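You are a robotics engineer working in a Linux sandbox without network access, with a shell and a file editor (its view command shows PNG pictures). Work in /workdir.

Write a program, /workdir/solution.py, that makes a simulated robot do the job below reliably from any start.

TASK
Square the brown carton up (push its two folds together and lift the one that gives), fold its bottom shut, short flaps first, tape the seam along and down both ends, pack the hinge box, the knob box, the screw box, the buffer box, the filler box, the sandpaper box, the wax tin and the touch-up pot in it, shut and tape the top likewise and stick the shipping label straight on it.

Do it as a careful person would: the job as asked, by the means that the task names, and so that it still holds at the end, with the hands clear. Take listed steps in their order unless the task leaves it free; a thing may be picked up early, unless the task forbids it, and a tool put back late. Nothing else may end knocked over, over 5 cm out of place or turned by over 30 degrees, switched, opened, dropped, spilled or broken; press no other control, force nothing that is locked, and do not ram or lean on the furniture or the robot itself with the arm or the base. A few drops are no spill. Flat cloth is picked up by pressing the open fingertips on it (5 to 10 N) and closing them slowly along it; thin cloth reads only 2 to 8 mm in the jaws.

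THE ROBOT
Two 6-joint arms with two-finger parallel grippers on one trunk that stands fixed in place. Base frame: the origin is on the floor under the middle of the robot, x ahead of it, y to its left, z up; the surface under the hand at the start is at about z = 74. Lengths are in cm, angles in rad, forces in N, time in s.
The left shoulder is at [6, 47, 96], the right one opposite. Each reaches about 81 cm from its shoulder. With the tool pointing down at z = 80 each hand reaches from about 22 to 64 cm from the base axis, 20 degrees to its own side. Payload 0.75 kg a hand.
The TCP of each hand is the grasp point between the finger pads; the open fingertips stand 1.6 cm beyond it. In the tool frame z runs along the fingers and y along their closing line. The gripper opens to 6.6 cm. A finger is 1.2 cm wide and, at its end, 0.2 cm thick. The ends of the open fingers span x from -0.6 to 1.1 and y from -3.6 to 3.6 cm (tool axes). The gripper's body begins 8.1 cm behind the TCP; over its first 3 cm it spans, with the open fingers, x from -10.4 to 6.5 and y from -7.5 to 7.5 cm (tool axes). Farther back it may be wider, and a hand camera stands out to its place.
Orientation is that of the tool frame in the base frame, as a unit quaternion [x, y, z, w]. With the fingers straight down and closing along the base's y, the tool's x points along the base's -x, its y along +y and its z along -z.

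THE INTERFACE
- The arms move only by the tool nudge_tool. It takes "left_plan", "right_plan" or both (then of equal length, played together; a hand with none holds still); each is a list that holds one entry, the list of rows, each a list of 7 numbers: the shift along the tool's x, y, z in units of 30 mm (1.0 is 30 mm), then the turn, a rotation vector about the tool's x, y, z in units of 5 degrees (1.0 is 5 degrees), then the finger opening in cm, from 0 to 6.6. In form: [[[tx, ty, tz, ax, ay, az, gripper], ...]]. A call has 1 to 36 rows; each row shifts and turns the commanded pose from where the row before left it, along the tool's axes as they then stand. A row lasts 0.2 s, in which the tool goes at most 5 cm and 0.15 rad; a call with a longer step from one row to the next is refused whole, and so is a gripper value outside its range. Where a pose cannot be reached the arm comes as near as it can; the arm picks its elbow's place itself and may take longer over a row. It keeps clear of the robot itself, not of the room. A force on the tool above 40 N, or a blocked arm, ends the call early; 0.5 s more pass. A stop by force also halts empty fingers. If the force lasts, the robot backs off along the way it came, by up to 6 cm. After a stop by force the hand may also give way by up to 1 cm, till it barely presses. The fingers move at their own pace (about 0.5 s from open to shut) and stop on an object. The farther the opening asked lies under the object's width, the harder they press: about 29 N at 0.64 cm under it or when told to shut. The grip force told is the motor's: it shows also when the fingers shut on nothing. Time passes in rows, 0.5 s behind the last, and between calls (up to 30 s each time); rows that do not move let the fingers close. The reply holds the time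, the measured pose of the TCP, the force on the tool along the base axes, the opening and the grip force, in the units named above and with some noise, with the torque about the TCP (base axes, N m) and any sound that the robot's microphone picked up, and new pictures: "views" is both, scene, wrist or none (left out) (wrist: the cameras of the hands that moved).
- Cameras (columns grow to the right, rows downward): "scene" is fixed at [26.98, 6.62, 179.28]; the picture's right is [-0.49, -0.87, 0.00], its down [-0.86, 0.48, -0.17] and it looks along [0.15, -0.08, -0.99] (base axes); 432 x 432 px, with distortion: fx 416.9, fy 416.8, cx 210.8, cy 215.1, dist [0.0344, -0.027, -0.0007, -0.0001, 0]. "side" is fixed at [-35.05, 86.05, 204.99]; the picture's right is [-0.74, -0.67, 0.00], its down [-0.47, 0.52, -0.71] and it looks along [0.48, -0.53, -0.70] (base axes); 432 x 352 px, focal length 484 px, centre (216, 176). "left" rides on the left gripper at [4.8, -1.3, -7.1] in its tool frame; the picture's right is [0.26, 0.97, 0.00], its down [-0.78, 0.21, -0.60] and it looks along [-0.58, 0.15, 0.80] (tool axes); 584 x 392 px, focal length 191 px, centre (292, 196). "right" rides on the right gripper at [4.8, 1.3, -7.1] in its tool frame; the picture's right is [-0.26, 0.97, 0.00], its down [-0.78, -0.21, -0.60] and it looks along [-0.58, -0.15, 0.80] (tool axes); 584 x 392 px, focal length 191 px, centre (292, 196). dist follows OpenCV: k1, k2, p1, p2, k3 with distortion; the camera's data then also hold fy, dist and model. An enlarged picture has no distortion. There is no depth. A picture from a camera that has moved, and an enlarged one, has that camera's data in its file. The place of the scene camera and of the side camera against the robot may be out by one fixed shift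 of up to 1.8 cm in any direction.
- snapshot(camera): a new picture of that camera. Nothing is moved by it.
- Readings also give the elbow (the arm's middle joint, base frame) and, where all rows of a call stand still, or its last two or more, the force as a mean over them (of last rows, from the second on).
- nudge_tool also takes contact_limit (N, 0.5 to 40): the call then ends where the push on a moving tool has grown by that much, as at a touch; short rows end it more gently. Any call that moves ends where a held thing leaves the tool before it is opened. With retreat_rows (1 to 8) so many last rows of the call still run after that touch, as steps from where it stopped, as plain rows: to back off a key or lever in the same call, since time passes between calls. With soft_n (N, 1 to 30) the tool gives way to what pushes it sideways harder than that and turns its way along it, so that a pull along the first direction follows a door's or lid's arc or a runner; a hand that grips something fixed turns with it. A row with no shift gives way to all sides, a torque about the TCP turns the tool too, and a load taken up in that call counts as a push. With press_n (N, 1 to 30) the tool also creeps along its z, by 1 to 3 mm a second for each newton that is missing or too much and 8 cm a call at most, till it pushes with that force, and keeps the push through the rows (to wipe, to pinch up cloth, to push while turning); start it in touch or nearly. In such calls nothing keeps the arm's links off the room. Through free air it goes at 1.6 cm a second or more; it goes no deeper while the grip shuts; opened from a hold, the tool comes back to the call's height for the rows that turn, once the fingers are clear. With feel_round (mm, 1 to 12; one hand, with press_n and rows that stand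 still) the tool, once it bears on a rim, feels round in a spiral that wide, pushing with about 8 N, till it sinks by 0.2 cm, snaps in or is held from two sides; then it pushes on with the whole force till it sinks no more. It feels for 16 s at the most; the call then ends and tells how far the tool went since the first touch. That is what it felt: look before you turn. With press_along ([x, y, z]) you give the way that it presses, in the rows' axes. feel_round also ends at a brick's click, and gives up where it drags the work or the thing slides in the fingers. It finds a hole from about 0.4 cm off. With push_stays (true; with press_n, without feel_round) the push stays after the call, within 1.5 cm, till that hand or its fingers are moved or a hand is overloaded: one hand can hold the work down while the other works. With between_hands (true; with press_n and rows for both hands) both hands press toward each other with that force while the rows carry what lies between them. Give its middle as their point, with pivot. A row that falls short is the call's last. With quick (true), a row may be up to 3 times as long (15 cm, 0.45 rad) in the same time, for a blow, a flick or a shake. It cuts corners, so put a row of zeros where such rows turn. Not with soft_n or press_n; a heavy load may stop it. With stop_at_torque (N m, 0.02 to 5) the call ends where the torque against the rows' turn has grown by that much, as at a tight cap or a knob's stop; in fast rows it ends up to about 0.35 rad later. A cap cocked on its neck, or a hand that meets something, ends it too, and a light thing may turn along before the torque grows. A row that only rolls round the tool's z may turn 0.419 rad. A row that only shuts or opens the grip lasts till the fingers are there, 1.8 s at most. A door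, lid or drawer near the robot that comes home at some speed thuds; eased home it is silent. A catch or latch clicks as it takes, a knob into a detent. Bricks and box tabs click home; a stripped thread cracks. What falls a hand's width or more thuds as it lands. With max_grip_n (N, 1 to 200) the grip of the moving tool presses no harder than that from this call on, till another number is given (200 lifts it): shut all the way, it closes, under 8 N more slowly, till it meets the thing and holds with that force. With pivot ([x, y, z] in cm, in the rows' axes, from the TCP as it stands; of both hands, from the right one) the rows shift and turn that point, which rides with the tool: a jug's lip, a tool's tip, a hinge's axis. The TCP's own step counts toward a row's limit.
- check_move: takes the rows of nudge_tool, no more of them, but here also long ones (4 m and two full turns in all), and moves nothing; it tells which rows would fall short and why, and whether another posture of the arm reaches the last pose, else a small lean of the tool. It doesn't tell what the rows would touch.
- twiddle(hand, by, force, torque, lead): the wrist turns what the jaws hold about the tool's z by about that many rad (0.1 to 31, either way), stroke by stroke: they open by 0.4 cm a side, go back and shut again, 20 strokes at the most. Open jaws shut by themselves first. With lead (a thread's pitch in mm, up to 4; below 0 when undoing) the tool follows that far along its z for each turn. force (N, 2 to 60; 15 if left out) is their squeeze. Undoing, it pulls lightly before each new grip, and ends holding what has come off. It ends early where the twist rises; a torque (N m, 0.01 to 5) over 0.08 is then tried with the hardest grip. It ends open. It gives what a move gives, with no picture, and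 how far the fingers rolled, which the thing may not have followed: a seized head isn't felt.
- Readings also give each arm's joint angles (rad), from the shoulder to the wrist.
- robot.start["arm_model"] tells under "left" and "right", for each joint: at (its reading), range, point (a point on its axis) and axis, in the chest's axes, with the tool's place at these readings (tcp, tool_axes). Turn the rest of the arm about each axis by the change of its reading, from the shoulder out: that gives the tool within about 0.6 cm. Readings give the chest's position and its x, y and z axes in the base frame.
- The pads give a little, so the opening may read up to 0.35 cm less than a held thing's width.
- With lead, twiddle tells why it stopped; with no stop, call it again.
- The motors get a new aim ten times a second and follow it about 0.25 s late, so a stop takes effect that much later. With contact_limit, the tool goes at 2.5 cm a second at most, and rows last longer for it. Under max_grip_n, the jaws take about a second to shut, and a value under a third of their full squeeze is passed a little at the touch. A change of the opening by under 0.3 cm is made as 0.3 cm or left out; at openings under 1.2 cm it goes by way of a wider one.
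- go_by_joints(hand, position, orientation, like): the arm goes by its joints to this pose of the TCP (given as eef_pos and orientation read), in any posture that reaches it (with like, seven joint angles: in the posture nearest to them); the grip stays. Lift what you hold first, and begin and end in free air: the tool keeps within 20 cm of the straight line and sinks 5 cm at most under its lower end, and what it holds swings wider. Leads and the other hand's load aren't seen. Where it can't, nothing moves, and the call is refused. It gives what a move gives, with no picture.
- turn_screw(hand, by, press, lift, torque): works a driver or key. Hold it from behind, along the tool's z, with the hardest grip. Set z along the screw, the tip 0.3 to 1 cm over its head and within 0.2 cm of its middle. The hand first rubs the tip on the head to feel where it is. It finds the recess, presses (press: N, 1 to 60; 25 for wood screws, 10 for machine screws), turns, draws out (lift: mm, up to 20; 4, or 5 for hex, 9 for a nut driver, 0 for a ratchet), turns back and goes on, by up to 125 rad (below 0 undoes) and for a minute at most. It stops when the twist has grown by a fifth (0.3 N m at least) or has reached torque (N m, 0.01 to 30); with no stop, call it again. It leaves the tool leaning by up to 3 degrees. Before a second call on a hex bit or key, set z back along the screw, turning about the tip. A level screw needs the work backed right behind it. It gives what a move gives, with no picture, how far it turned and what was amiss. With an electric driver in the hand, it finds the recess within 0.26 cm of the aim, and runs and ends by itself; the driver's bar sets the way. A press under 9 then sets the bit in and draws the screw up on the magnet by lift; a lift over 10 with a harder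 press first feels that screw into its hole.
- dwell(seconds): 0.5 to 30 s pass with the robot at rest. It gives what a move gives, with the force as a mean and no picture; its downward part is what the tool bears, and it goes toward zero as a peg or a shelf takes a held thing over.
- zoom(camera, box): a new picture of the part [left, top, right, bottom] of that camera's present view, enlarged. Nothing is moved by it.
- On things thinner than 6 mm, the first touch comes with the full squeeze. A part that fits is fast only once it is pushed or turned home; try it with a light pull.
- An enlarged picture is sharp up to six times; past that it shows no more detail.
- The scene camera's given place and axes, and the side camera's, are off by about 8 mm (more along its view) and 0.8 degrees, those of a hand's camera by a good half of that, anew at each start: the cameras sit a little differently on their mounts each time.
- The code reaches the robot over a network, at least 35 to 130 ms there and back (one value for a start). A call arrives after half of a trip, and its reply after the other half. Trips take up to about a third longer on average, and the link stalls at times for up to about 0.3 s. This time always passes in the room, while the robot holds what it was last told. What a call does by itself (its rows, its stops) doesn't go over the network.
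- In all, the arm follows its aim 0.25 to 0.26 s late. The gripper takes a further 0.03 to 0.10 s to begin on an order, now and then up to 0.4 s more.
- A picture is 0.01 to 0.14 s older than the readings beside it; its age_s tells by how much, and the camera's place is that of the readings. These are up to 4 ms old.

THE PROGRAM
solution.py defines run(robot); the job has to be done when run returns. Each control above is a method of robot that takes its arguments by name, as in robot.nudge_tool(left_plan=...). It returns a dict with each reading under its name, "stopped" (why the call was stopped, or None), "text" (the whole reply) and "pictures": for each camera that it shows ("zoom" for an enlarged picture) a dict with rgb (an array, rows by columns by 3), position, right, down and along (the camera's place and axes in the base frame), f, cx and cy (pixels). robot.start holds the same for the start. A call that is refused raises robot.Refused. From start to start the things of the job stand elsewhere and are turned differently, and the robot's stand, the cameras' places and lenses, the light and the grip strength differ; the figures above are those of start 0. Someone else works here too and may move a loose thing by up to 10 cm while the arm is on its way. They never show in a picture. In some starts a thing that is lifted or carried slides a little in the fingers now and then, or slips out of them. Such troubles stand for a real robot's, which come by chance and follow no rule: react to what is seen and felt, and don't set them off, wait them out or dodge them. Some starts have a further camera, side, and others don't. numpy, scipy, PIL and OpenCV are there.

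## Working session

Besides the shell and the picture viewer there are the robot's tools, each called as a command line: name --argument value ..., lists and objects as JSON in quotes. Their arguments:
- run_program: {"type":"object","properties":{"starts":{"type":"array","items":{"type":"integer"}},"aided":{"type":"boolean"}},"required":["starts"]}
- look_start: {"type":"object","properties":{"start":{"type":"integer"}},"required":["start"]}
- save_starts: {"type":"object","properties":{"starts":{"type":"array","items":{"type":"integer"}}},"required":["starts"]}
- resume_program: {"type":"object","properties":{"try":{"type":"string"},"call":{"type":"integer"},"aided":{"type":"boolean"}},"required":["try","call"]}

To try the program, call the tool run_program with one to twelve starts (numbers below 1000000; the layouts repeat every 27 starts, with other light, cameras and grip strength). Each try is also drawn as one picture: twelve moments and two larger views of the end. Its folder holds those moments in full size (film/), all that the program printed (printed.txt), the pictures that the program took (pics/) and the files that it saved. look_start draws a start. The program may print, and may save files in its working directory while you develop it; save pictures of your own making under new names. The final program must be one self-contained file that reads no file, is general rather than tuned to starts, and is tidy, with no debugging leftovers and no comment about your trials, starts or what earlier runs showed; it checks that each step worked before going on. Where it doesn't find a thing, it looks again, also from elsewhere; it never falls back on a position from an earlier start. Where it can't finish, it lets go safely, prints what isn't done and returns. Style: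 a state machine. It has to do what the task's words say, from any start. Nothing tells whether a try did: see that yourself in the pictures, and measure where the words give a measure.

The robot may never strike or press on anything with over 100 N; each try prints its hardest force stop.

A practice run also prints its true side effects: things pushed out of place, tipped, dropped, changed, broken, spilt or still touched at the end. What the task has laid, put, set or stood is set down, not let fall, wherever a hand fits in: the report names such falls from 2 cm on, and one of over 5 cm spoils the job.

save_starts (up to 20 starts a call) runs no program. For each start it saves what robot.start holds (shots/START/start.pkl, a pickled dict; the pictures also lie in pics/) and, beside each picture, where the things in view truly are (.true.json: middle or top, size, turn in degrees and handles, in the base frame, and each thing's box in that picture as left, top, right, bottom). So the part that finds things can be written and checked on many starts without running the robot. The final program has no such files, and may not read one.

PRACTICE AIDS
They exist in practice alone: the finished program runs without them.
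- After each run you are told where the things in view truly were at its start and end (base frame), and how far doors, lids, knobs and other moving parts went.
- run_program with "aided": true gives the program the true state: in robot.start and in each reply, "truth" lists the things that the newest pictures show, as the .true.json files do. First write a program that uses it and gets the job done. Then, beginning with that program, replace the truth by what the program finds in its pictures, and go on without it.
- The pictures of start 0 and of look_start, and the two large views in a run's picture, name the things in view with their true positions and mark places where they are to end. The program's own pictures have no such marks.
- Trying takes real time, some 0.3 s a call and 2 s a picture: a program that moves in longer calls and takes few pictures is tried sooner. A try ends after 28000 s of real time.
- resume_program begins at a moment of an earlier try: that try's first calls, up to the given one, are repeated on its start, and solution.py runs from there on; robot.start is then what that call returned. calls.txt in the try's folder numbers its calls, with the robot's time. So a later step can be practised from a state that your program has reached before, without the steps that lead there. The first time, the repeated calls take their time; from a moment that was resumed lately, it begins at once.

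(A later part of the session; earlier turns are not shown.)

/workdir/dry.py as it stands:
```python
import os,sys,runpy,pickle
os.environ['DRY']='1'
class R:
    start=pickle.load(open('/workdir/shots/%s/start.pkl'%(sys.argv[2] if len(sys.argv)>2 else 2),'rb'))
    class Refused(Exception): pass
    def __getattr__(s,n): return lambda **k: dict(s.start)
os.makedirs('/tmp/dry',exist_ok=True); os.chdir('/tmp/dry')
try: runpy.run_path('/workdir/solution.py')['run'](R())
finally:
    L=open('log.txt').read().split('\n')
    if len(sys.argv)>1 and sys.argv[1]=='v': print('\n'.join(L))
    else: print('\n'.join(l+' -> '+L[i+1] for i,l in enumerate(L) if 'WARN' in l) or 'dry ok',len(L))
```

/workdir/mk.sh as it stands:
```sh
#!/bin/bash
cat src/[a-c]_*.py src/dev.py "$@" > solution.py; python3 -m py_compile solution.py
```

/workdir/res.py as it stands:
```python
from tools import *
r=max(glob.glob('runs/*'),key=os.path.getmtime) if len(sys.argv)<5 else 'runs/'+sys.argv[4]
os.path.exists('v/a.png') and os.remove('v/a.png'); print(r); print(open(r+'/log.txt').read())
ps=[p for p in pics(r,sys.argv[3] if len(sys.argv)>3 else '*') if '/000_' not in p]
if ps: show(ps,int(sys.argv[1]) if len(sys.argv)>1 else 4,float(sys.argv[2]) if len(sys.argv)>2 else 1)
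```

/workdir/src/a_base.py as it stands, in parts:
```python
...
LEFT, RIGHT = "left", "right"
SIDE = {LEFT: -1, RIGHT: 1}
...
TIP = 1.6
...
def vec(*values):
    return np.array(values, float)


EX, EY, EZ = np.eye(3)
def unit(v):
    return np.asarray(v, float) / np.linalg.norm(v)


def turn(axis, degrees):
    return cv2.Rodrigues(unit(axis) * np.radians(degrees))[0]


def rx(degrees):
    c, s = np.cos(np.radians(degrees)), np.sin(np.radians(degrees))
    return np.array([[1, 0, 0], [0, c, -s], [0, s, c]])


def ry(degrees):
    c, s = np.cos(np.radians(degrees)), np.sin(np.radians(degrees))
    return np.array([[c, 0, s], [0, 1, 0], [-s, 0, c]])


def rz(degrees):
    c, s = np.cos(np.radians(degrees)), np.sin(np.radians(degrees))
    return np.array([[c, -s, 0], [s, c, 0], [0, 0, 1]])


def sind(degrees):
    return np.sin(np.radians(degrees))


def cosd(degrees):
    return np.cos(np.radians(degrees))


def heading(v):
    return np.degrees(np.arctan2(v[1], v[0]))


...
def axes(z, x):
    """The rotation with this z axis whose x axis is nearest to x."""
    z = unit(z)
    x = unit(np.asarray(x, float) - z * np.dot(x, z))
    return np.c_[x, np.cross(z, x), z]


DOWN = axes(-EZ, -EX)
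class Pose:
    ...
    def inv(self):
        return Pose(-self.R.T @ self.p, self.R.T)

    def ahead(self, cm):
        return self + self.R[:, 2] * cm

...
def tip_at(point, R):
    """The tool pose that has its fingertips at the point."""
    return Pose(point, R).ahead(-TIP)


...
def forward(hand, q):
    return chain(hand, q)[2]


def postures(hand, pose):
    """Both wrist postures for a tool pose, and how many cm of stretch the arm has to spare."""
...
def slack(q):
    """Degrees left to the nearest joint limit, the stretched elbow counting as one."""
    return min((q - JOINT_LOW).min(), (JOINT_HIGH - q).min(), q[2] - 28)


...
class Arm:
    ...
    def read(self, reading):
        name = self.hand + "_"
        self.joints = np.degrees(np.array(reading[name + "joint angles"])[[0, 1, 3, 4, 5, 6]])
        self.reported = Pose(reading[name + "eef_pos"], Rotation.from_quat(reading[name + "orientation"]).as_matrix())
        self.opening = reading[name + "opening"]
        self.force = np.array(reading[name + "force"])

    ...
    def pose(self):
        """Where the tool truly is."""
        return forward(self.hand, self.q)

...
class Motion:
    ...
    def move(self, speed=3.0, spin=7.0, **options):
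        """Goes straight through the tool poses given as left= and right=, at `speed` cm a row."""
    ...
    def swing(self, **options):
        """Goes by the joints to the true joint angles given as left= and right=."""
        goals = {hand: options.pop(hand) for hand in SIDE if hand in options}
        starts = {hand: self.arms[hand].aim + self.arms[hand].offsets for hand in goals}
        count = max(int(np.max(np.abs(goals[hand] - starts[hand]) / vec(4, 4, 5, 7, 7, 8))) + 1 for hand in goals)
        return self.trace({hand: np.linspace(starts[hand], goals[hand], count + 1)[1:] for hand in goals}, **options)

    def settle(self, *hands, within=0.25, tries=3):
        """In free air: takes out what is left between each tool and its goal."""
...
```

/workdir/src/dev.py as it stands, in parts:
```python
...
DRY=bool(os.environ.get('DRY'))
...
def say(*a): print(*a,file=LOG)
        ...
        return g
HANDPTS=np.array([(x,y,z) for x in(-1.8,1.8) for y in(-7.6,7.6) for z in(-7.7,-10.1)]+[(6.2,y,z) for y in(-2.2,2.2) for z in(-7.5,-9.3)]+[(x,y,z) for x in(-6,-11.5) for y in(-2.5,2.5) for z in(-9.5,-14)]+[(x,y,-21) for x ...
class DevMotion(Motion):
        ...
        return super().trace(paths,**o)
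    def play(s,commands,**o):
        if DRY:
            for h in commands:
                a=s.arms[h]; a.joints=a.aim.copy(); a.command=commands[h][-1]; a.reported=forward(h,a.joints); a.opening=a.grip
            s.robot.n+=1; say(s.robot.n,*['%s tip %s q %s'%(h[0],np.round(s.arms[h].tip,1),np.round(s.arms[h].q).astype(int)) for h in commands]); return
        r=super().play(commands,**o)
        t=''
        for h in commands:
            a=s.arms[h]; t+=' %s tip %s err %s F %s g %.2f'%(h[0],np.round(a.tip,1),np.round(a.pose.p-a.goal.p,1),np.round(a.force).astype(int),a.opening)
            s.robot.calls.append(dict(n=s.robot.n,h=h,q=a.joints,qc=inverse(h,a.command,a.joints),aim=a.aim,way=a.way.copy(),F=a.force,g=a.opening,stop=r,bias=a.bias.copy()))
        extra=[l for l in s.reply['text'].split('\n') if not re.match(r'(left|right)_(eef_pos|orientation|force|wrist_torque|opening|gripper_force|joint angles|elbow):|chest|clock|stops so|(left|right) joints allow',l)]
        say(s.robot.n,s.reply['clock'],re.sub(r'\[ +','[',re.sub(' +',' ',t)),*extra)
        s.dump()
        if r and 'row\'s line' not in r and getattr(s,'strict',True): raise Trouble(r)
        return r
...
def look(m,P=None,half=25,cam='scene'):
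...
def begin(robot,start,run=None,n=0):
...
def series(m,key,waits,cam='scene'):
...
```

```bash
cd /workdir; cat > exp/e10.py <<'E'
def run(robot):
    m,L,R=begin(robot,2,'026_start2',69)
    C=Pose((39.4,-9.6,92.5),rz(-2.5)); c=C.p
    def endtool(h,t): return rx(SIDE[h]*t)@DOWN
    def shortpt(h,a,x=0,off=0,r=4):
        s=SIDE[h]
        return vec(x,-s*12.15,0)+r*vec(0,s*sind(a),cosd(a))+(.2+off)*vec(0,-s*cosd(a),sind(a))
    def short(h,a,x=1,off=0,r=4.5): return C@tip_at(shortpt(h,a,x,off,r),ry(-8)@endtool(h,np.interp(a,[0,90,150,170],[50,35,10,6])))
    def both(angs,**k): return {h:[short(h,a,**k) for a in angs] for h in SIDE}
    L.grip=0; R.grip=0
    m.move(left=[L.goal+vec(0,3,8),short(LEFT,0,off=3)],right=[R.goal+vec(0,-3,8),short(RIGHT,0,off=3)])
    m.settle(LEFT,RIGHT)
    for top in (160,):
        m.move(**both(range(0,top+1,10)),speed=1.5,free=False)
        look(m,c,25)
        series(m,['left bottom flap','right bottom flap'],[5,10,10])
        m.move(**both(range(top,49,-10)),speed=1.5)
        look(m,c,25)
    series(m,['left bottom flap','right bottom flap'],[5])
E
./mk.sh exp/e10.py; python3 dry.py v
```

```text
70 l tip [41.1  5.7 97. ] q [36 17 97 57 44 -5] r tip [ 39.7 -25.   97. ] q [ 10   0 121  60  57 -25]
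71 l tip [40.9  0.8 88.3] q [53 41 59 -1 69 51] r tip [ 39.9 -20.1  88.3] q [ 38  13 105   1  50  39]
72 l tip [40.8 -0.8 95.5] q [45 26 82 37 44 19] r tip [ 40.  -18.5  95.5] q [ 25   3 115  49  46  -6]
```

resume_program --try "026_start2" --call 69 --aided true

```text
start 2: the program ran to its end; ended at 195 s after 13 calls; force stops 0; side effects: none; picture: runs/035_start2/film.png
truly, at the start (base frame, cm): brown carton middle [41.0, -3.5, 74.2], turned -90.0 degrees; hinge box middle [37.1, 13.9, 75.8], turned -92.0 degrees; brown carton inside top [36.5, -3.5, 82.8], turned -90.0 degrees; knob box middle [27.5, 25.7, 76.0], turned 158.0 degrees; screw box middle [65.2, 21.4, 75.4], turned -83.0 degrees; buffer box middle [35.7, 29.5, 75.1], turned -169.0 degrees; filler box middle [52.3, 16.1, 75.1], turned -78.0 degrees; sandpaper box middle [47.8, 30.5, 75.2], turned -45.0 degrees; wax tin middle [61.5, -5.5, 75.3], turned -15.0 degrees; touch-up pot middle [36.5, 22.1, 76.0], turned -11.0 degrees; shipping label middle [65.5, -28.0, 81.5], turned -90.0 degrees; brown carton back bottom flap middle [31.6, -20.5, 75.2], turned to 0.0 degrees (shut 90.0, open 0.0); brown carton front bottom flap middle [31.6, -3.5, 74.2], turned to 0.0 degrees (shut 90.0, open 0.0); end rail middle [39.0, 42.5, 84.3], turned -90.0 degrees; brown carton left bottom flap middle [32.0, 0.0, 74.9], turned to 0.0 degrees (shut 90.0, open 0.0); brown carton back wall middle [41.0, -20.5, 75.2], turned to 178.0 degrees (shut 90.0, open 0.0)
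truly, at the end (base frame, cm): brown carton middle [30.8, -8.6, 87.6], turned -93.0 degrees; hinge box middle [37.1, 13.9, 75.8], turned -92.0 degrees; brown carton inside top [39.4, -9.0, 92.1], turned -93.0 degrees; knob box middle [27.5, 25.7, 76.0], turned 158.0 degrees; screw box middle [65.2, 21.4, 75.4], turned -83.0 degrees; buffer box middle [35.7, 29.5, 75.1], turned -169.0 degrees; filler box middle [52.3, 16.1, 75.1], turned -78.0 degrees; sandpaper box middle [47.8, 30.5, 75.2], turned -45.0 degrees; wax tin middle [61.5, -5.5, 75.3], turned -15.0 degrees; touch-up pot middle [36.5, 22.1, 76.0], turned -11.0 degrees; shipping label middle [65.5, -28.0, 81.5], turned -90.0 degrees; brown carton right bottom flap middle [39.2, -17.2, 92.4], turned to 89.5 degrees (shut 90.0, open 0.0); brown carton left bottom flap middle [39.7, -1.5, 92.3], turned to 90.3 degrees (shut 90.0, open 0.0); brown carton right wall middle [38.8, -21.5, 87.6], turned to 87.8 degrees (shut 90.0, open 0.0); brown carton left wall middle [40.1, 2.8, 87.6], turned to 87.8 degrees (shut 90.0, open 0.0); brown carton back bottom flap middle [48.1, -10.1, 97.0], turned to 0.0 degrees (shut 90.0, open 0.0)
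truly, parts that move: brown carton back bottom flap turns from 90 (shut) to 0 (open) degrees: 0 at the start, 0 to 0 on the way, 0 at the end; brown carton front bottom flap turns from 90 (shut) to 0 (open) degrees: 0 at the start, 0 to 0.8 on the way, 0.8 at the end; brown carton left bottom flap turns from 90 (shut) to 0 (open) degrees: 0 at the start, 0 to 148 on the way, 90.3 at the end; brown carton back wall turns from 90 (shut) to 0 (open) degrees: 178 at the start, 178 to 178 on the way, 178 at the end; brown carton left wall turns from 90 (shut) to 0 (open) degrees: 90.7 at the start, 87.8 to 90.7 on the way, 87.8 at the end; brown carton right wall turns from 90 (shut) to 0 (open) degrees: 90.7 at the start, 87.8 to 90.7 on the way, 87.8 at the end; brown carton right bottom flap turns from 90 (shut) to 0 (open) degrees: -0 at the start, -0 to 146.7 on the way, 89.5 at the end; brown carton left top flap turns from 90 (shut) to 0 (open) degrees: -0 at the start, -0 to -0 on the way, -0 at the end
```

```bash
cd /workdir; python3 res.py 3 1
```

```text
runs/035_start2
70 153.6  l tip [41.1 5.6 97.1] err [0. -0. 0.1] F [1 1 -3] g 0.00 r tip [39.8 -25. 97.1] err [0.1 -0. 0.1] F [1 -1 -4] g 0.00
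71 157.9  l tip [40.5 0.3 88.8] err [-0.4 -0.4 0.5] F [-6 6 2] g 0.00 r tip [39.8 -19.3 88.8] err [-0.2 0.7 0.5] F [-2 3 2] g 0.00
    left bottom flap 147 | left top flap -0 | left wall 88 | right bottom flap 146 | right wall 88 brown carton [30.5, -8.5, 87.6] yaw -93.0 tilt 90
series ['left bottom flap', 'right bottom flap'] 163.8:147/146 174.5:147/147 185.4:148/147
79 188.5  l tip [40.8 -1. 95.5] err [0. -0.1 -0. ] F [7 -8 0] g 0.00 r tip [39.9 -18.4 95.6] err [-0.1 0. 0.1] F [6 4 -1] g 0.00
    back bottom flap 0 | left bottom flap 90 | left wall 88 | right bottom flap 90 | right wall 88 brown carton [30.8, -8.6, 87.6] yaw -93.0 tilt 90
series ['left bottom flap', 'right bottom flap'] 194.4:90/90
```

```bash
cd /workdir; cat runs/017_start2/log.txt | cut -c1-220 | head -30; cat > exp/e11.py <<'E'
def run(robot):
    m,L,R=begin(robot,2,'035_start2',81)
    C=Pose((39.45,-9.35,92.5),rz(-2.5)); c=C.p
    def long(h,e,b,off=0,r=6,y=0,up=0):
        s=SIDE[h]; lean=np.interp(b,[0,90],[28,5])
        return C@tip_at(vec(e*8.6,-s*y,.3+up)+r*vec(-e*sind(b),0,cosd(b))+(.7+off)*vec(e*cosd(b),0,sind(b)),rx(s*45)@ry(e*lean*1.3)@DOWN)
    E={LEFT:-1,RIGHT:1}
    def both(*ks): return {h:[long(h,E[h],**k) for k in ks] for h in SIDE}
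    m.move(left=L.goal+vec(0,3,9),right=R.goal+vec(0,-3,9))
    m.move(**both(dict(b=0,off=2,up=7,y=4),dict(b=0,off=2)))
    look(m,c,25)
    m.move(**both(*[dict(b=b) for b in range(0,91,10)]),speed=1.2,free=False)
    look(m,c,25)
    series(m,['front bottom flap','back bottom flap'],[10])
    m.move(**both(*[dict(b=b) for b in range(90,29,-10)]+[dict(b=30,up=5,y=6)]),speed=2)
    look(m,c,25)
    G=Pose((44.9,-46.1,77),rz(10))
    R.grip=6.6
    m.move(right=Pose(G@vec(6,0,20),G.R@DOWN))
    look(m,G@vec(9,-2,0),10); r=look(m,G@vec(5,0,0),20)
    if not DRY: m.robot.snapshot(camera='right')
E
./mk.sh exp/e11.py; python3 dry.py v
```

```text
([array([ -2.39,  24.44, 120.08,   0.  ,  35.48, -12.39]), array([  -2.39,   24.44,  120.08, -180.  ,  -35.48,  167.61])], np.float64(25.305297936714105))
1 2.6  r tip [41.2 -47.9 88.8] err [-0. 0.6 -0. ] F [-5 0 0] g 5.00
2 3.9  r tip [41.2 -47.9 79.9] err [-0. 0.5 0. ] F [1 0 3] g 5.00
3 4.9  r tip [41.3 -48.4 79.9] err [-0. 0.1 0.1] F [-7 2 1] g 5.00
4 6.3  r tip [41.3 -48.3 74.8] err [0.1 0.1 0. ] F [0 1 3] g 5.00
    right bottom flap -0 | right top flap -0 | right wall 2 brown carton [41.0, -3.5, 74.2] yaw -90.0 tilt 0 red tape gun [44.9, -46.1, 76.9] yaw 10.0 tilt 0
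6 8.3  r tip [41.3 -48.3 74.7] err [0. 0.1 -0.1] F [-3 0 4] g 2.20
    right bottom flap -0 | right top flap -0 | right wall 2 brown carton [41.0, -3.5, 74.2] yaw -90.0 tilt 0 red tape gun [44.9, -45.6, 76.9] yaw 8.0 tilt 0
8 9.7  r tip [40.9 -48.3 77.3] err [-0.3 0.1 -0.5] F [0 0 -9] g 2.18
    right bottom flap -0 | right top flap -0 | right wall 2 brown carton [41.0, -3.5, 74.2] yaw -90.0 tilt 0 red tape gun [44.5, -45.4, 78.8] yaw 10.0 tilt 8
10 12.1  r tip [41. -48.4 89.1] err [-0.3 0. -0.7] F [-1 0 -8] g 2.18
    right wall 2 brown carton [41.0, -3.5, 74.2] yaw -90.0 tilt 0 red tape gun [43.9, -45.5, 87.9] yaw 10.0 tilt 42
[2.9, -0.2, -8.4] [-0.1, 0.08, -0.01] 20.1
    right wall 2 brown carton [41.0, -3.5, 74.2] yaw -90.0 tilt 0 red tape gun [44.0, -45.5, 88.1] yaw 10.0 tilt 42
    right wall 2 brown carton [41.0, -3.5, 74.2] yaw -90.0 tilt 0 red tape gun [44.0, -45.5, 88.2] yaw 10.0 tilt 42
{'name': 'red tape gun', 'centre': [44.0, -45.5, 88.2], 'size': [30.7, 12.5, 5.8], 'yaw': 10.0, 'tilt': 42, 'foot_top_z': [75.7, 100.6], 'handles': [[37.4, -48.4, 94.4]], 'n': 14}
82 l tip [ 40.8   2.2 104.5] q [42 18 76 32 56 26] r tip [ 40.  -21.5 104.5] q [ 20  -4 106  41  61   4]
  WARN right slack -17 at 5/10 q=[ 19.  57.  11.  57. 117.  34.]
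83 l tip [28.2 -8.9 98.8] q [ 77  21  91 -57  30 131] r tip [ 47.9 -11.1  98. ] q [ 23  65  11  58 115  31]
  WARN right slack -17 at 0/11 q=[ 24.  65.  11.  58. 114.  31.]
84 l tip [36.9 -9.2 93.5] q [55 34 74 35 36 33] r tip [42.  -9.5 93.5] q [30 22 93 52 56  3]
85 l tip [ 33.5  -3.1 103.3] q [ 63  11  94 -10  26  78] r tip [ 45.4 -15.6 103.3] q [20 33 58 50 99 14]
86 r tip [ 50.8 -45.1  95.4] q [ 2 19 82  0 80 -8]
```

resume_program --try "035_start2" --call 81 --aided true

```text
start 2: the program ran to its end; ended at 221 s after 13 calls; force stops 0; side effects: none; picture: runs/036_start2/film.png
truly, at the start (base frame, cm): brown carton middle [41.0, -3.5, 74.2], turned -90.0 degrees; hinge box middle [37.1, 13.9, 75.8], turned -92.0 degrees; brown carton inside top [36.5, -3.5, 82.8], turned -90.0 degrees; knob box middle [27.5, 25.7, 76.0], turned 158.0 degrees; screw box middle [65.2, 21.4, 75.4], turned -83.0 degrees; buffer box middle [35.7, 29.5, 75.1], turned -169.0 degrees; filler box middle [52.3, 16.1, 75.1], turned -78.0 degrees; sandpaper box middle [47.8, 30.5, 75.2], turned -45.0 degrees; wax tin middle [61.5, -5.5, 75.3], turned -15.0 degrees; touch-up pot middle [36.5, 22.1, 76.0], turned -11.0 degrees; shipping label middle [65.5, -28.0, 81.5], turned -90.0 degrees; brown carton back bottom flap middle [31.6, -20.5, 75.2], turned to 0.0 degrees (shut 90.0, open 0.0); brown carton front bottom flap middle [31.6, -3.5, 74.2], turned to 0.0 degrees (shut 90.0, open 0.0); end rail middle [39.0, 42.5, 84.3], turned -90.0 degrees; brown carton left bottom flap middle [32.0, 0.0, 74.9], turned to 0.0 degrees (shut 90.0, open 0.0); brown carton back wall middle [41.0, -20.5, 75.2], turned to 178.0 degrees (shut 90.0, open 0.0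)
truly, at the end (base frame, cm): brown carton middle [43.9, -4.8, 87.6], turned -121.0 degrees; hinge box middle [37.1, 13.9, 75.8], turned -92.0 degrees; brown carton inside top [51.4, -9.3, 92.1], turned -121.0 degrees; knob box middle [27.5, 25.7, 76.0], turned 158.0 degrees; screw box middle [65.2, 21.4, 75.4], turned -83.0 degrees; buffer box middle [35.7, 29.5, 75.1], turned -169.0 degrees; filler box middle [52.3, 16.1, 75.1], turned -78.0 degrees; sandpaper box middle [47.8, 30.5, 75.2], turned -45.0 degrees; wax tin middle [65.0, -8.3, 75.3], turned -15.0 degrees; touch-up pot middle [36.5, 22.1, 76.0], turned -11.0 degrees; shipping label middle [65.5, -28.0, 81.5], turned -90.0 degrees; brown carton front bottom flap middle [44.0, -4.9, 97.0], turned to 1.4 degrees (shut 90.0, open 0.0); red tape gun middle [44.9, -46.1, 76.9], turned 10.0 degrees; brown carton right bottom flap middle [47.4, -16.4, 92.4], turned to 88.9 degrees (shut 90.0, open 0.0); brown carton left bottom flap middle [55.1, -2.7, 92.3], turned to 89.8 degrees (shut 90.0, open 0.0); brown carton right wall middle [45.0, -20.0, 87.6], turned to 87.7 degrees (shut 90.0, open 0.0)
truly, parts that move: brown carton back bottom flap turns from 90 (shut) to 0 (open) degrees: 0 at the start, 0 to 50.6 on the way, 22.1 at the end; brown carton front bottom flap turns from 90 (shut) to 0 (open) degrees: 0 at the start, 0 to 3.4 on the way, 1.4 at the end; brown carton left bottom flap turns from 90 (shut) to 0 (open) degrees: 0 at the start, 0 to 148 on the way, 89.8 at the end; brown carton back wall turns from 90 (shut) to 0 (open) degrees: 178 at the start, 87.9 to 178 on the way, 92.3 at the end; brown carton left wall turns from 90 (shut) to 0 (open) degrees: 90.7 at the start, 87.8 to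 90.7 on the way, 87.8 at the end; brown carton right wall turns from 90 (shut) to 0 (open) degrees: 90.7 at the start, 87.7 to 92.1 on the way, 87.7 at the end; brown carton right bottom flap turns from 90 (shut) to 0 (open) degrees: -0 at the start, -0 to 146.7 on the way, 88.9 at the end; brown carton left top flap turns from 90 (shut) to 0 (open) degrees: -0 at the start, -0 to -0 on the way, -0 at the end
```

```bash
cd /workdir; python3 res.py 3 1
```

```text
runs/036_start2
82 195.8  l tip [40.8 2.2 104.6] err [-0. -0. 0.] F [0 0 -4] g 0.00 r tip [39.9 -21.8 104.7] err [-0.1 -0.3 0.1] F [2 1 -4] g 0.00
  WARN right slack -17 at 5/10 q=[ 19.  57.  11.  57. 117.  34.]
83 199.9  l tip [28.3 -8.8 99. ] err [0.1 0. 0.2] F [-2 7 -1] g 0.00 r tip [48. -11.3 100.5] err [0.1 -0.2 2.5] F [-2 -7 15] g 0.00
    back bottom flap 0 | back wall 92 | front bottom flap 1 | left bottom flap 90 | right bottom flap 89 | right wall 88 brown carton [30.9, -7.8, 87.7] yaw -93.0 tilt 90
  WARN right slack -17 at 0/11 q=[ 24.  65.  11.  58. 114.  31.]
85 203.9  l tip [36.7 -9.2 93.7] err [-0.1 0. 0.2] F [-8 9 -1] g 0.00 r tip [42.4 -9.3 94.6] err [0.4 0.1 1.1] F [8 2 2] g 0.00
    back bottom flap 50 | back wall 89 | front bottom flap 3 | left bottom flap 90 | right bottom flap 89 | right wall 91 brown carton [43.3, -2.2, 87.8] yaw -133.0 tilt 90
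series ['front bottom flap', 'back bottom flap'] 214.8:3/49
89 218.1  l tip [33.4 -3.1 103.1] err [-0.1 -0. -0.2] F [2 -8 0] g 0.00 r tip [45.2 -15.5 103.2] err [-0.2 0.1 -0.1] F [11 4 2] g 0.00
    back bottom flap 22 | front bottom flap 1 | left bottom flap 90 | right bottom flap 89 | right wall 88 brown carton [43.9, -4.8, 87.6] yaw -121.0 tilt 90
91 220.9  r tip [51.2 -44.7 95.2] err [0.4 0.3 -0.2] F [9 0 0] g 6.55
    back bottom flap 22 | front bottom flap 1 | left bottom flap 90 | right bottom flap 89 | right wall 88 brown carton [43.9, -4.8, 87.6] yaw -121.0 tilt 90 red tape gun [44.9, -46.1, 76.9] yaw 10.0 tilt 0
    front bottom flap 1 | left bottom flap 90 | right bottom flap 89 | right wall 88 brown carton [43.9, -4.8, 87.6] yaw -121.0 tilt 90 red tape gun [44.9, -46.1, 76.9] yaw 10.0 tilt 0
```

View /workdir/v/a.png

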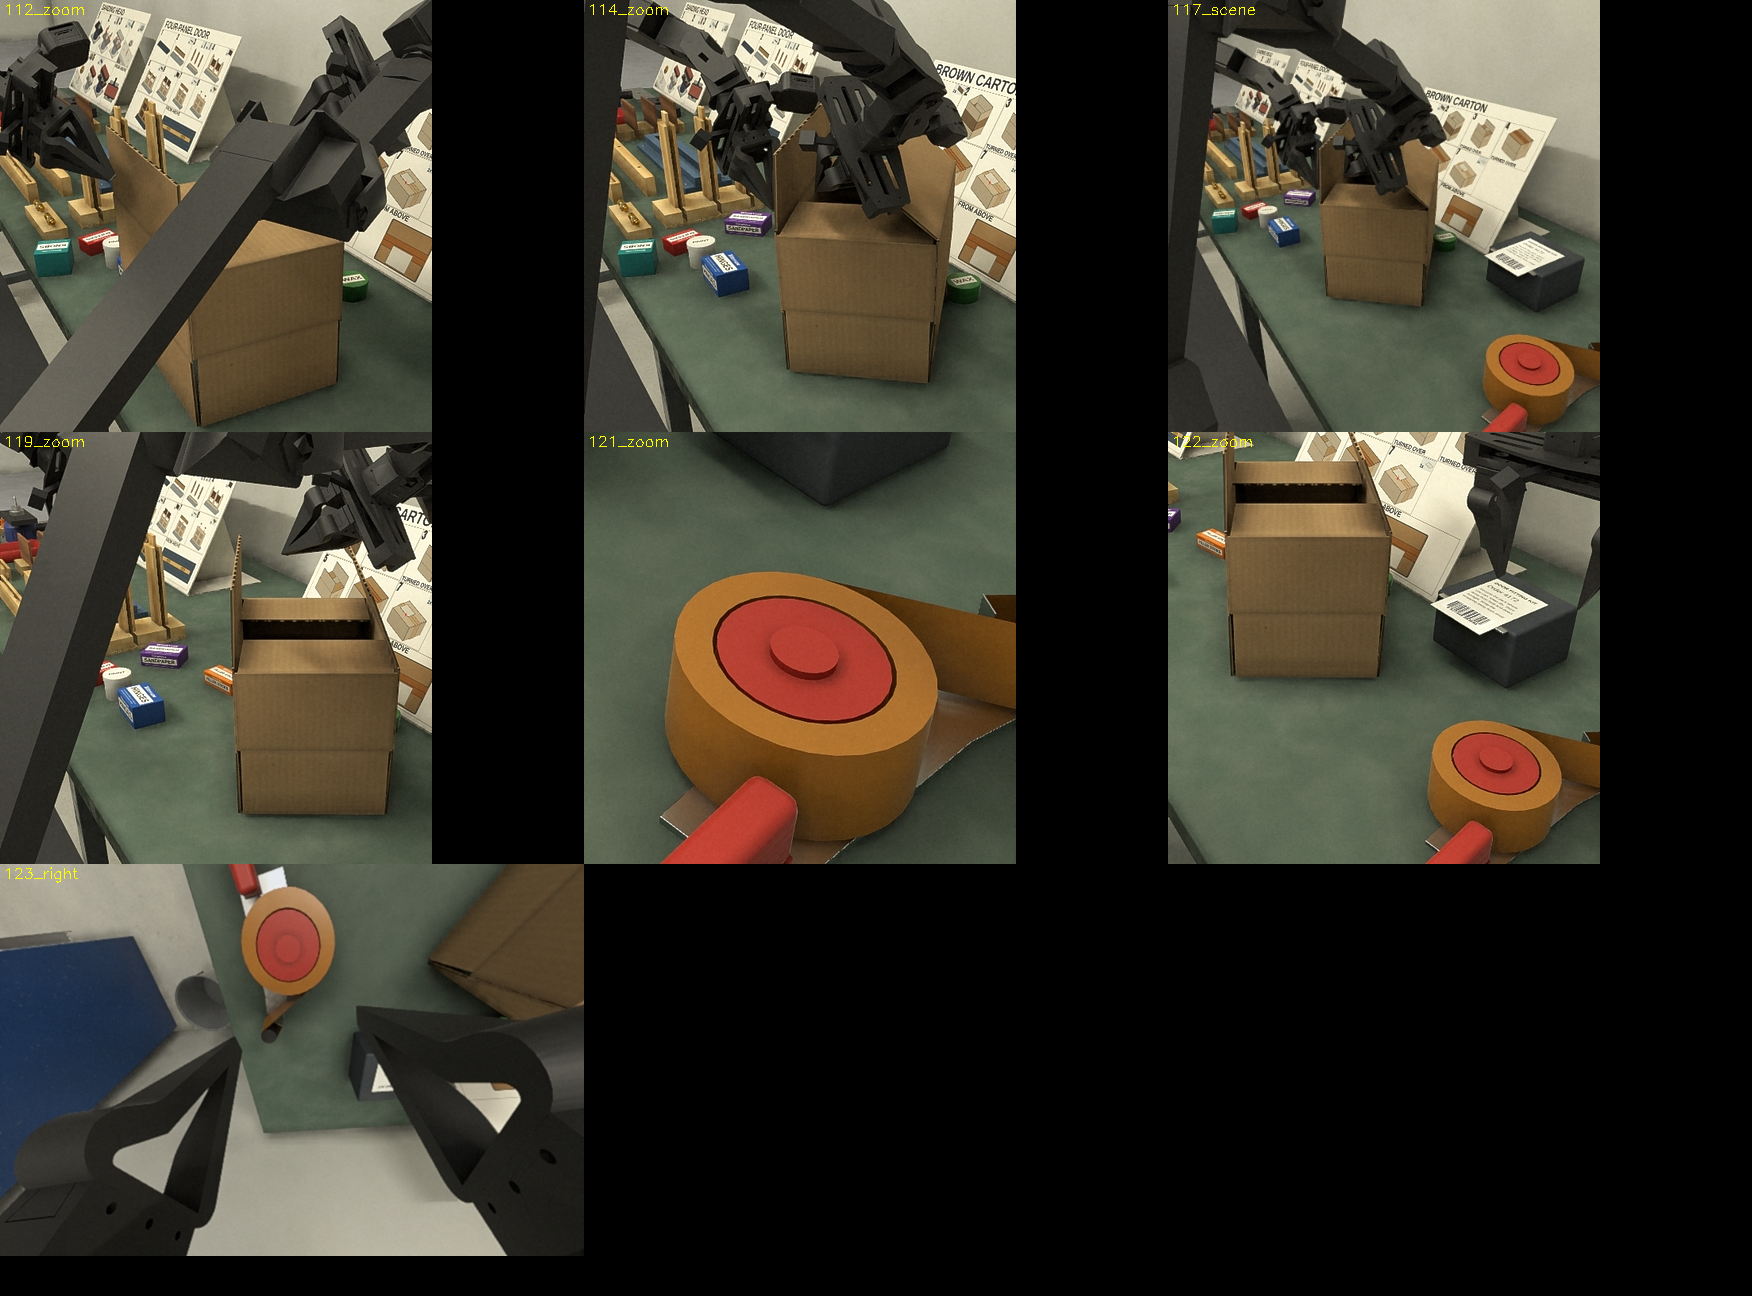

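```bash
cd /workdir; cat > src/b_shapes.py <<'E'


# ---------------------------------------------------------------- shapes

LONG, WIDE, HIGH, FLAP = 12.15, 8.65, 5.05, 8.5


class Block:
    """An upright or tilted box, for keeping clear of it."""

    def __init__(self, name, pose, half):
        self.name, self.pose, self.half = name, pose, np.array(half, float)

    def distance(self, points):
        out = np.abs(self.pose.inv() @ points) - self.half
        return np.linalg.norm(np.maximum(out, 0), axis=-1) + np.minimum(out.max(axis=-1), 0)


def lofted(*sections):
    """Points on a body given by cross-sections (z, x low, x high, y low, y high)."""
    sections = np.array(sections, float)
    points = []
    for a, b in zip(sections, sections[1:]):
        for z, x0, x1, y0, y1 in np.linspace(a, b, int(np.abs(b - a).max() / 1.2) + 2):
            points += [(x, y, z) for x in np.linspace(x0, x1, int((x1 - x0) / 1.3) + 2)
                       for y in np.linspace(y0, y1, int((y1 - y0) / 1.3) + 2)]
    return np.unique(np.round(points, 2), axis=0)


FINGER = lofted((TIP, -0.4, 0.9, 0, 0.15), (-4, -2.4, 2.6, 0.45, 2.4), (-5.5, -2.9, 2.9, 0.55, 2.6), (-7.5, -2, 2, 0.7, 2.6))
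BODY = {"rail": lofted((-7.5, -2, 2, -7.6, 7.6), (-10.3, -2.4, 2.4, -7.6, 7.6)),
        "wrist": lofted((-8.8, -3.9, 3.2, -2.2, 2.2), (-13.6, -3.9, 3, -2.5, 2.5), (-22, -3, 3, -3, 3)),
        "housing": lofted((-9.7, -10.4, -10, -2.3, 2.3), (-11.4, -11.4, -4, -2.3, 2.3),
                          (-12.3, -11.8, -4, -2.3, 2.3), (-14.2, -8.2, -4, -2.3, 2.3)),
        "camera": lofted((-7, 3, 6.1, -2.4, 2.4), (-9.2, 3, 6.1, -2.4, 2.4))}


def fingers(opening):
    one = FINGER + EY * opening / 2
    return np.vstack([one, one * vec(1, -1, 1)])


def flap_pose(top, end, side, degrees):
    """Frame on the hinge of the flap at an end or a side (-1 or 1): z along the flap, x out of its outer face."""
    hinge = Pose(vec(side * WIDE, end * LONG, 0.3 * abs(side)), rz(heading((side, end))))
    return top @ hinge @ Pose(R=ry(-degrees))


def carton_blocks(top, short=(0, 0), long=(0, 0)):
    """Walls and upper flaps of the squared carton; `top` lies in its mouth with y along the seam."""
    blocks = []
    for (end, side), degrees in zip(((-1, 0), (1, 0), (0, -1), (0, 1)), (*short, *long)):
        width = LONG if side else WIDE - 0.4
        name = f"{'long' if side else 'short'} {end + side:+d}"
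        blocks.append(Block("wall " + name, flap_pose(top, end, side, 0).ahead(-HIGH), (0.15, width, HIGH)))
        blocks.append(Block("flap " + name, flap_pose(top, end, side, degrees).ahead(FLAP / 2), (0.15, width, FLAP / 2)))
    return blocks
E
python3 - <<'E'
s=open('/workdir/src/dev.py').read()
a=s.index('HANDPTS='); b=s.index('    def play(s,commands')
s=s[:a]+'''def parts(arm):
    f=fingers(arm.grip); d=dict(BODY,finger=f[f[:,2]<-.5])
    if getattr(arm,'held',None) is not None: d['held']=arm.held
    return d
class DevMotion(Motion):
    world=None
    def trace(s,paths,**o):
        w=[]
        for h,p in paths.items():
            p=np.array(p); sl=[slack(q) for q in p]; k=int(np.argmin(sl))
            if sl[k]<3 or p[:,2].max()>163: w.append('%s slack %.0f at %d/%d q=%s'%(h,sl[k],k,len(p),np.round(p[k])))
            if np.abs(p[:,4]).min()<12: w.append('%s singular %.0f'%(h,np.abs(p[:,4]).min()))
        if DRY:
            n=len(p); low={}
            for k in range(n):
                W=[Block('slab',Pose((0,0,70)),(15.5,70,13.5)),Block('table',Pose((70,0,70)),(48,100,4))]+(s.world(k/max(n-1,1)) if callable(s.world) else s.world or [])
                pts={}
                for h,a in s.arms.items():
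                    P=forward(h,paths[h][k]) if h in paths else a.goal
                    pts[h]={nm:P@x for nm,x in parts(a).items()}
                    if h in paths:
                        for nm,x in pts[h].items():
                            for B in W:
                                d=B.distance(x).min()
                                if d<low.get((h,nm,B.name),(.6,))[0]: low[h,nm,B.name]=(d,k)
                from scipy.spatial import cKDTree
                for nm,x in pts[LEFT].items():
                    for n2,y in pts[RIGHT].items():
                        if np.linalg.norm(x.mean(0)-y.mean(0))<25:
                            d=cKDTree(x).query(y)[0].min()
                            if d<low.get(('hands',nm,n2),(1.5,))[0]: low['hands',nm,n2]=(d,k)
            w+=['%s %s/%s %.1f at %d/%d'%(*key,*v,n) for key,v in low.items()]
        if w: say('  WARN','; '.join(w))
        return super().trace(paths,**o)
'''+s[b:]
open('/workdir/src/dev.py','w').write(s)
E
cat > exp/e11.py <<'E'
def run(robot):
    m,L,R=begin(robot,2,'035_start2',81)
    C=Pose((39.45,-9.35,92.5),rz(-2.5)); c=C.p
    E={LEFT:1,RIGHT:-1}
    def long(h,b,off=0,r=6.5,y=0,up=0):
        s=SIDE[h]; e=E[h]; lean=np.interp(b,[0,60],[18,0])
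        F=flap_pose(C,0,e,b)
        return tip_at(F@vec(.8+off,0,r)+C.R@vec(0,-s*y,up),C.R@ry(e*lean)@axes((0,s*sind(50),-cosd(50)),(0,-s,0)))
    def both(*ks): return {h:[long(h,**k) for k in ks] for h in SIDE}
    m.world=carton_blocks(C,(90,90))
    m.move(left=L.goal+vec(0,3,9),right=R.goal+vec(0,-3,9))
    m.move(**both(dict(b=0,off=2,up=7,y=4),dict(b=0,off=2)))
    look(m,c,25)
    m.world=lambda t:carton_blocks(C,(90,90),(90*t,90*t))
    m.move(**both(*[dict(b=b) for b in range(0,91,10)]),speed=1.2,free=False)
    look(m,c,25)
E
./mk.sh exp/e11.py; python3 dry.py v; sed -i 's/E={LEFT:1,RIGHT:-1}/E={LEFT:-1,RIGHT:1}/' exp/e11.py;./mk.sh exp/e11.py; python3 dry.py v
```

```text
82 l tip [ 40.8   2.2 104.5] q [42 18 76 32 56 26] r tip [ 40.  -21.5 104.5] q [ 20  -4 106  41  61   4]
  WARN left slack -17 at 9/17 q=[ 37.  56.  11.  44.  85. -17.]; left finger/flap long +1 -0.1 at 16/17; left camera/flap long +1 0.3 at 16/17
83 l tip [46.6 -6.3 97.9] q [ 39  64  11  48  82 -42] r tip [28.  -8.9 99.3] q [ 52  -9 127  56  20 -90]
  WARN left slack -17 at 0/13 q=[ 39.  64.  11.  48.  82. -42.]; left camera/flap long +1 -0.1 at 1/13; left finger/flap long +1 -0.1 at 1/13; right camera/flap long -1 0.1 at 0/13; right finger/flap long -1 0.5 at 0/13
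84 l tip [41.6 -9.4 93.6] q [ 48  43  60  47  48 -68] r tip [37.3 -9.3 93.6] q [ 35  12 111  65  42 -98]

82 l tip [ 40.8   2.2 104.5] q [42 18 76 32 56 26] r tip [ 40.  -21.5 104.5] q [ 20  -4 106  41  61   4]
83 l tip [28.  -8.9 99.3] q [ 65  18  92  30  21 -59] r tip [50.9 -9.8 99.3] q [ 23  37  60  53  77 -66]
  WARN left camera/flap long -1 -0.1 at 1/11; left finger/flap long -1 0.2 at 0/11; right camera/flap long +1 -0.1 at 1/11; right finger/flap long +1 0.2 at 0/11
84 l tip [37.3 -9.3 93.6] q [ 51  36  72  49  42 -71] r tip [41.6 -9.4 93.6] q [ 31  18 103  62  46 -97]
```

```bash
cd /workdir; sed -i 's/\[18,0\]/[20,0]/; s/sind(50),-cosd(50)/sind(42),-cosd(42)/; s/r=6.5,y=0/r=6.8,y=0.5/' exp/e11.py; cat >> exp/e11.py <<'E'
    series(m,['front bottom flap','back bottom flap'],[10,10])
    m.world=lambda t:carton_blocks(C,(90,90),(min(90,120-60*t),)*2)
    m.move(**both(*[dict(b=b) for b in range(90,39,-10)]+[dict(b=40,up=5,y=6)]),speed=2)
    look(m,c,25)
E
./mk.sh exp/e11.py; python3 dry.py v
```

```text
82 l tip [ 40.8   2.2 104.5] q [42 18 76 32 56 26] r tip [ 40.  -21.5 104.5] q [ 20  -4 106  41  61   4]
83 l tip [28.  -8.4 99.6] q [ 67  18  87   7  29 -38] r tip [ 50.9 -10.3  99.6] q [ 24  41  48  46  86 -57]
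  WARN left finger/flap long -1 0.5 at 1/17; right finger/flap long +1 0.5 at 1/17; hands housing/housing 0.7 at 16/17
84 l tip [37.6 -8.8 93.6] q [ 52  38  65  35  49 -57] r tip [41.3 -9.9 93.6] q [ 33  17  99  48  47 -83]
  WARN hands housing/housing 0.7 at 0/10
85 l tip [ 34.8  -3.1 103.5] q [ 52  19  77  28  50 -55] r tip [ 44.1 -15.6 103.5] q [ 23  14  84  42  72 -72]
```

```bash
cd /workdir; sed -i 's/sind(42),-cosd(42)/sind(42+b*.1),-cosd(42+b*.1)/' exp/e11.py; ./mk.sh exp/e11.py; python3 dry.py
```

```text
  WARN left finger/flap long -1 0.4 at 1/20; right finger/flap long +1 0.4 at 1/20 -> 84 l tip [37.6 -8.8 93.6] q [ 50  35  73  52  41 -73] r tip [41.3 -9.9 93.6] q [ 30  17 105  64  46 -99] 6
```

resume_program --try "035_start2" --call 81 --aided true

```text
start 2: the program ran to its end; ended at 229 s after 11 calls; force stops 0; side effects: none; picture: runs/037_start2/film.png
truly, at the start (base frame, cm): brown carton middle [41.0, -3.5, 74.2], turned -90.0 degrees; hinge box middle [37.1, 13.9, 75.8], turned -92.0 degrees; brown carton inside top [36.5, -3.5, 82.8], turned -90.0 degrees; knob box middle [27.5, 25.7, 76.0], turned 158.0 degrees; screw box middle [65.2, 21.4, 75.4], turned -83.0 degrees; buffer box middle [35.7, 29.5, 75.1], turned -169.0 degrees; filler box middle [52.3, 16.1, 75.1], turned -78.0 degrees; sandpaper box middle [47.8, 30.5, 75.2], turned -45.0 degrees; wax tin middle [61.5, -5.5, 75.3], turned -15.0 degrees; touch-up pot middle [36.5, 22.1, 76.0], turned -11.0 degrees; shipping label middle [65.5, -28.0, 81.5], turned -90.0 degrees; brown carton back bottom flap middle [31.6, -20.5, 75.2], turned to 0.0 degrees (shut 90.0, open 0.0); brown carton front bottom flap middle [31.6, -3.5, 74.2], turned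 to 0.0 degrees (shut 90.0, open 0.0); end rail middle [39.0, 42.5, 84.3], turned -90.0 degrees; brown carton left bottom flap middle [32.0, 0.0, 74.9], turned to 0.0 degrees (shut 90.0, open 0.0); brown carton back wall middle [41.0, -20.5, 75.2], turned to 178.0 degrees (shut 90.0, open 0.0)
truly, at the end (base frame, cm): brown carton middle [30.3, -8.3, 87.6], turned -100.0 degrees; hinge box middle [37.1, 13.9, 75.8], turned -92.0 degrees; brown carton inside top [38.9, -9.9, 92.1], turned -100.0 degrees; knob box middle [27.5, 25.7, 76.0], turned 158.0 degrees; screw box middle [65.2, 21.4, 75.4], turned -83.0 degrees; buffer box middle [35.7, 29.5, 75.1], turned -169.0 degrees; filler box middle [52.3, 16.1, 75.1], turned -78.0 degrees; sandpaper box middle [47.8, 30.5, 75.2], turned -45.0 degrees; wax tin middle [61.5, -5.5, 75.3], turned -15.0 degrees; touch-up pot middle [36.5, 22.1, 76.0], turned -11.0 degrees; shipping label middle [65.5, -28.0, 81.5], turned -90.0 degrees; brown carton back bottom flap middle [44.2, -10.9, 95.5], turned to 49.3 degrees (shut 90.0, open 0.0); brown carton front bottom flap middle [33.5, -8.9, 95.5], turned to 49.2 degrees (shut 90.0, open 0.0); brown carton right bottom flap middle [37.4, -17.6, 92.4], turned to 89.4 degrees (shut 90.0, open 0.0); brown carton left bottom flap middle [40.3, -2.2, 92.3], turned to 90.2 degrees (shut 90.0, open 0.0); brown carton back wall middle [47.4, -11.5, 87.6], turned to 90.1 degrees (shut 90.0, open 0.0)
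truly, parts that move: brown carton back bottom flap turns from 90 (shut) to 0 (open) degrees: 0 at the start, 0 to 84 on the way, 49.3 at the end; brown carton front bottom flap turns from 90 (shut) to 0 (open) degrees: 0 at the start, 0 to 83.8 on the way, 49.2 at the end; brown carton left bottom flap turns from 90 (shut) to 0 (open) degrees: 0 at the start, 0 to 90.3 on the way, 90.2 at the end; brown carton back wall turns from 90 (shut) to 0 (open) degrees: 178 at the start, 90.1 to 178 on the way, 90.1 at the end; brown carton right bottom flap turns from 90 (shut) to 0 (open) degrees: 89.5 at the start, 89.4 to 89.5 on the way, 89.4 at the end; brown carton right wall turns from 90 (shut) to 0 (open) degrees: 87.8 at the start, 87.8 to 87.8 on the way, 87.8 at the end; brown carton left wall turns from 90 (shut) to 0 (open) degrees: 87.8 at the start, 87.8 to 87.8 on the way, 87.8 at the end
```

```bash
cd /workdir; python3 res.py 3 1
```

```text
runs/037_start2
82 195.8  l tip [40.7 2.1 104.6] err [-0.1 -0.1 0.1] F [0 0 -4] g 0.00 r tip [39.9 -21.8 104.6] err [-0.1 -0.3 0.1] F [2 1 -4] g 0.00
83 200.0  l tip [28.1 -8.2 99.6] err [0. 0.1 -0. ] F [0 -2 2] g 0.00 r tip [50.9 -10.2 99.8] err [0.1 0.1 0.2] F [2 1 2] g 0.00
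    back bottom flap 0 | back wall 92 | front bottom flap 1 | left bottom flap 90 | right bottom flap 90 brown carton [30.8, -8.6, 87.6] yaw -93.0 tilt 90
85 204.8  l tip [37.7 -9. 94.4] err [0.1 -0.2 0.8] F [0 -2 7] g 0.00 r tip [41.3 -10. 94.2] err [-0. -0.1 0.6] F [2 0 7] g 0.00
    back bottom flap 80 | back wall 90 | front bottom flap 79 | left bottom flap 90 | right bottom flap 89 brown carton [30.3, -8.3, 87.6] yaw -100.0 tilt 90
series ['front bottom flap', 'back bottom flap'] 215.7:82/83 226.5:84/84
91 229.2  l tip [34.9 -3.2 103.5] err [0. -0.1 -0.1] F [6 -8 1] g 0.00 r tip [43.9 -15.6 103.2] err [-0.2 -0.1 -0.3] F [2 2 -4] g 0.00
    back bottom flap 49 | back wall 90 | front bottom flap 49 | left bottom flap 90 | right bottom flap 89 brown carton [30.3, -8.3, 87.6] yaw -100.0 tilt 90
```

```bash
cd /workdir; cat > exp/e12.py <<'E'
def cam_at(h,eye,target,xdir):
    s=SIDE[h]; mount=Pose((4.8,1.3*s,-7.1),np.c_[unit((-.26*s,.97,0)),unit((-.78,-.21*s,-.6)),unit((-.58,-.15*s,.8))])
    z=unit(np.array(target)-eye); mount.R=axes(mount.R[:,2],mount.R[:,0])
    return Pose(eye,axes(z,xdir))@mount.inv()
def run(robot):
    m,L,R=begin(robot,2,'037_start2',91)
    G=Pose((44.9,-46.1,76.9),rz(10)); R.grip=6.6
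    m.move(right=R.goal+vec(0,-10,5))
    for eye in (vec(13,-4,22),vec(2,-12,16),vec(13,8,16)):
        tgt=G@vec(13,-4,0); P=cam_at(RIGHT,G@eye,tgt,-EY)
        P=Pose(P.p+vec(0,0,0),P.R)
        c=G@eye; P=Pose(c,turn(EY,14)@P.R)@Pose(-vec(4.8,1.3,-7.1))
        m.move(right=P)
        if DRY: continue
        r=m.robot.snapshot(camera='right'); m.sc['right']=r['pictures']['right']; look(m,tgt,7,'right')
E
./mk.sh exp/e12.py; python3 dry.py v
```

```text
92 r tip [ 44.1 -25.6 108.5] q [  8   7  86  46  85 -80]
  WARN right slack -22 at 18/19 q=[  -1.   20.   96.    1.   41. -197.]
93 r tip [ 57.2 -47.7  89. ] q [  -1   20   96    1   41 -197]
  WARN right slack -133 at 5/6 q=[ -25.   23.  125.  106.   44. -308.]
94 r tip [ 52.6 -52.9  84.8] q [ -25   23  125  106   44 -308]
  WARN right slack -149 at 9/10 q=[  21.   28.  102.  118.  -45. -324.]; right singular 1
95 r tip [ 56.6 -41.8  84.8] q [  21   28  102  118  -45 -324]
```

```bash
cd /workdir; cat > exp/e12.py <<'E'
def view(m,h,eye,target):
    a=m.arms[h]; best=None
    for roll in range(0,360,15):
        P=Pose(eye,axes(target-eye,-EX)@rz(roll)@ry(12))@Pose(-vec(4.8,1.3*SIDE[h],-7.1))
        for q in postures(h,P)[0]:
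            c=min(slack(q),20)+min(q[4],30)-np.abs(q-a.q).max()/10
            if best is None or c>best[0]: best=(c,q)
    return best[1]
def run(robot):
    m,L,R=begin(robot,2,'037_start2',91)
    G=Pose((44.9,-46.1,76.9),rz(10)); R.grip=6.6
    m.move(right=R.goal+vec(0,-10,5))
    for eye in (vec(12,-4,22),vec(3,-14,17),vec(13,9,17)):
        tgt=G@vec(13,-4,0)
        m.swing(right=view(m,RIGHT,G@eye,tgt))
        if DRY: continue
        r=m.robot.snapshot(camera='right'); m.sc['right']=r['pictures']['right']; look(m,tgt,6,'right')
E
./mk.sh exp/e12.py; python3 dry.py v
```

```text
92 r tip [ 44.1 -25.6 108.5] q [  8   7  86  46  85 -80]
93 r tip [ 56.7 -44.9  89.4] q [   6   26   83  -11   61 -124]
94 r tip [ 56.2 -53.4  88.4] q [-18  28  86  31  62 -85]
95 r tip [ 54.  -40.5  85.8] q [  23   30   93  -44   61 -154]
```

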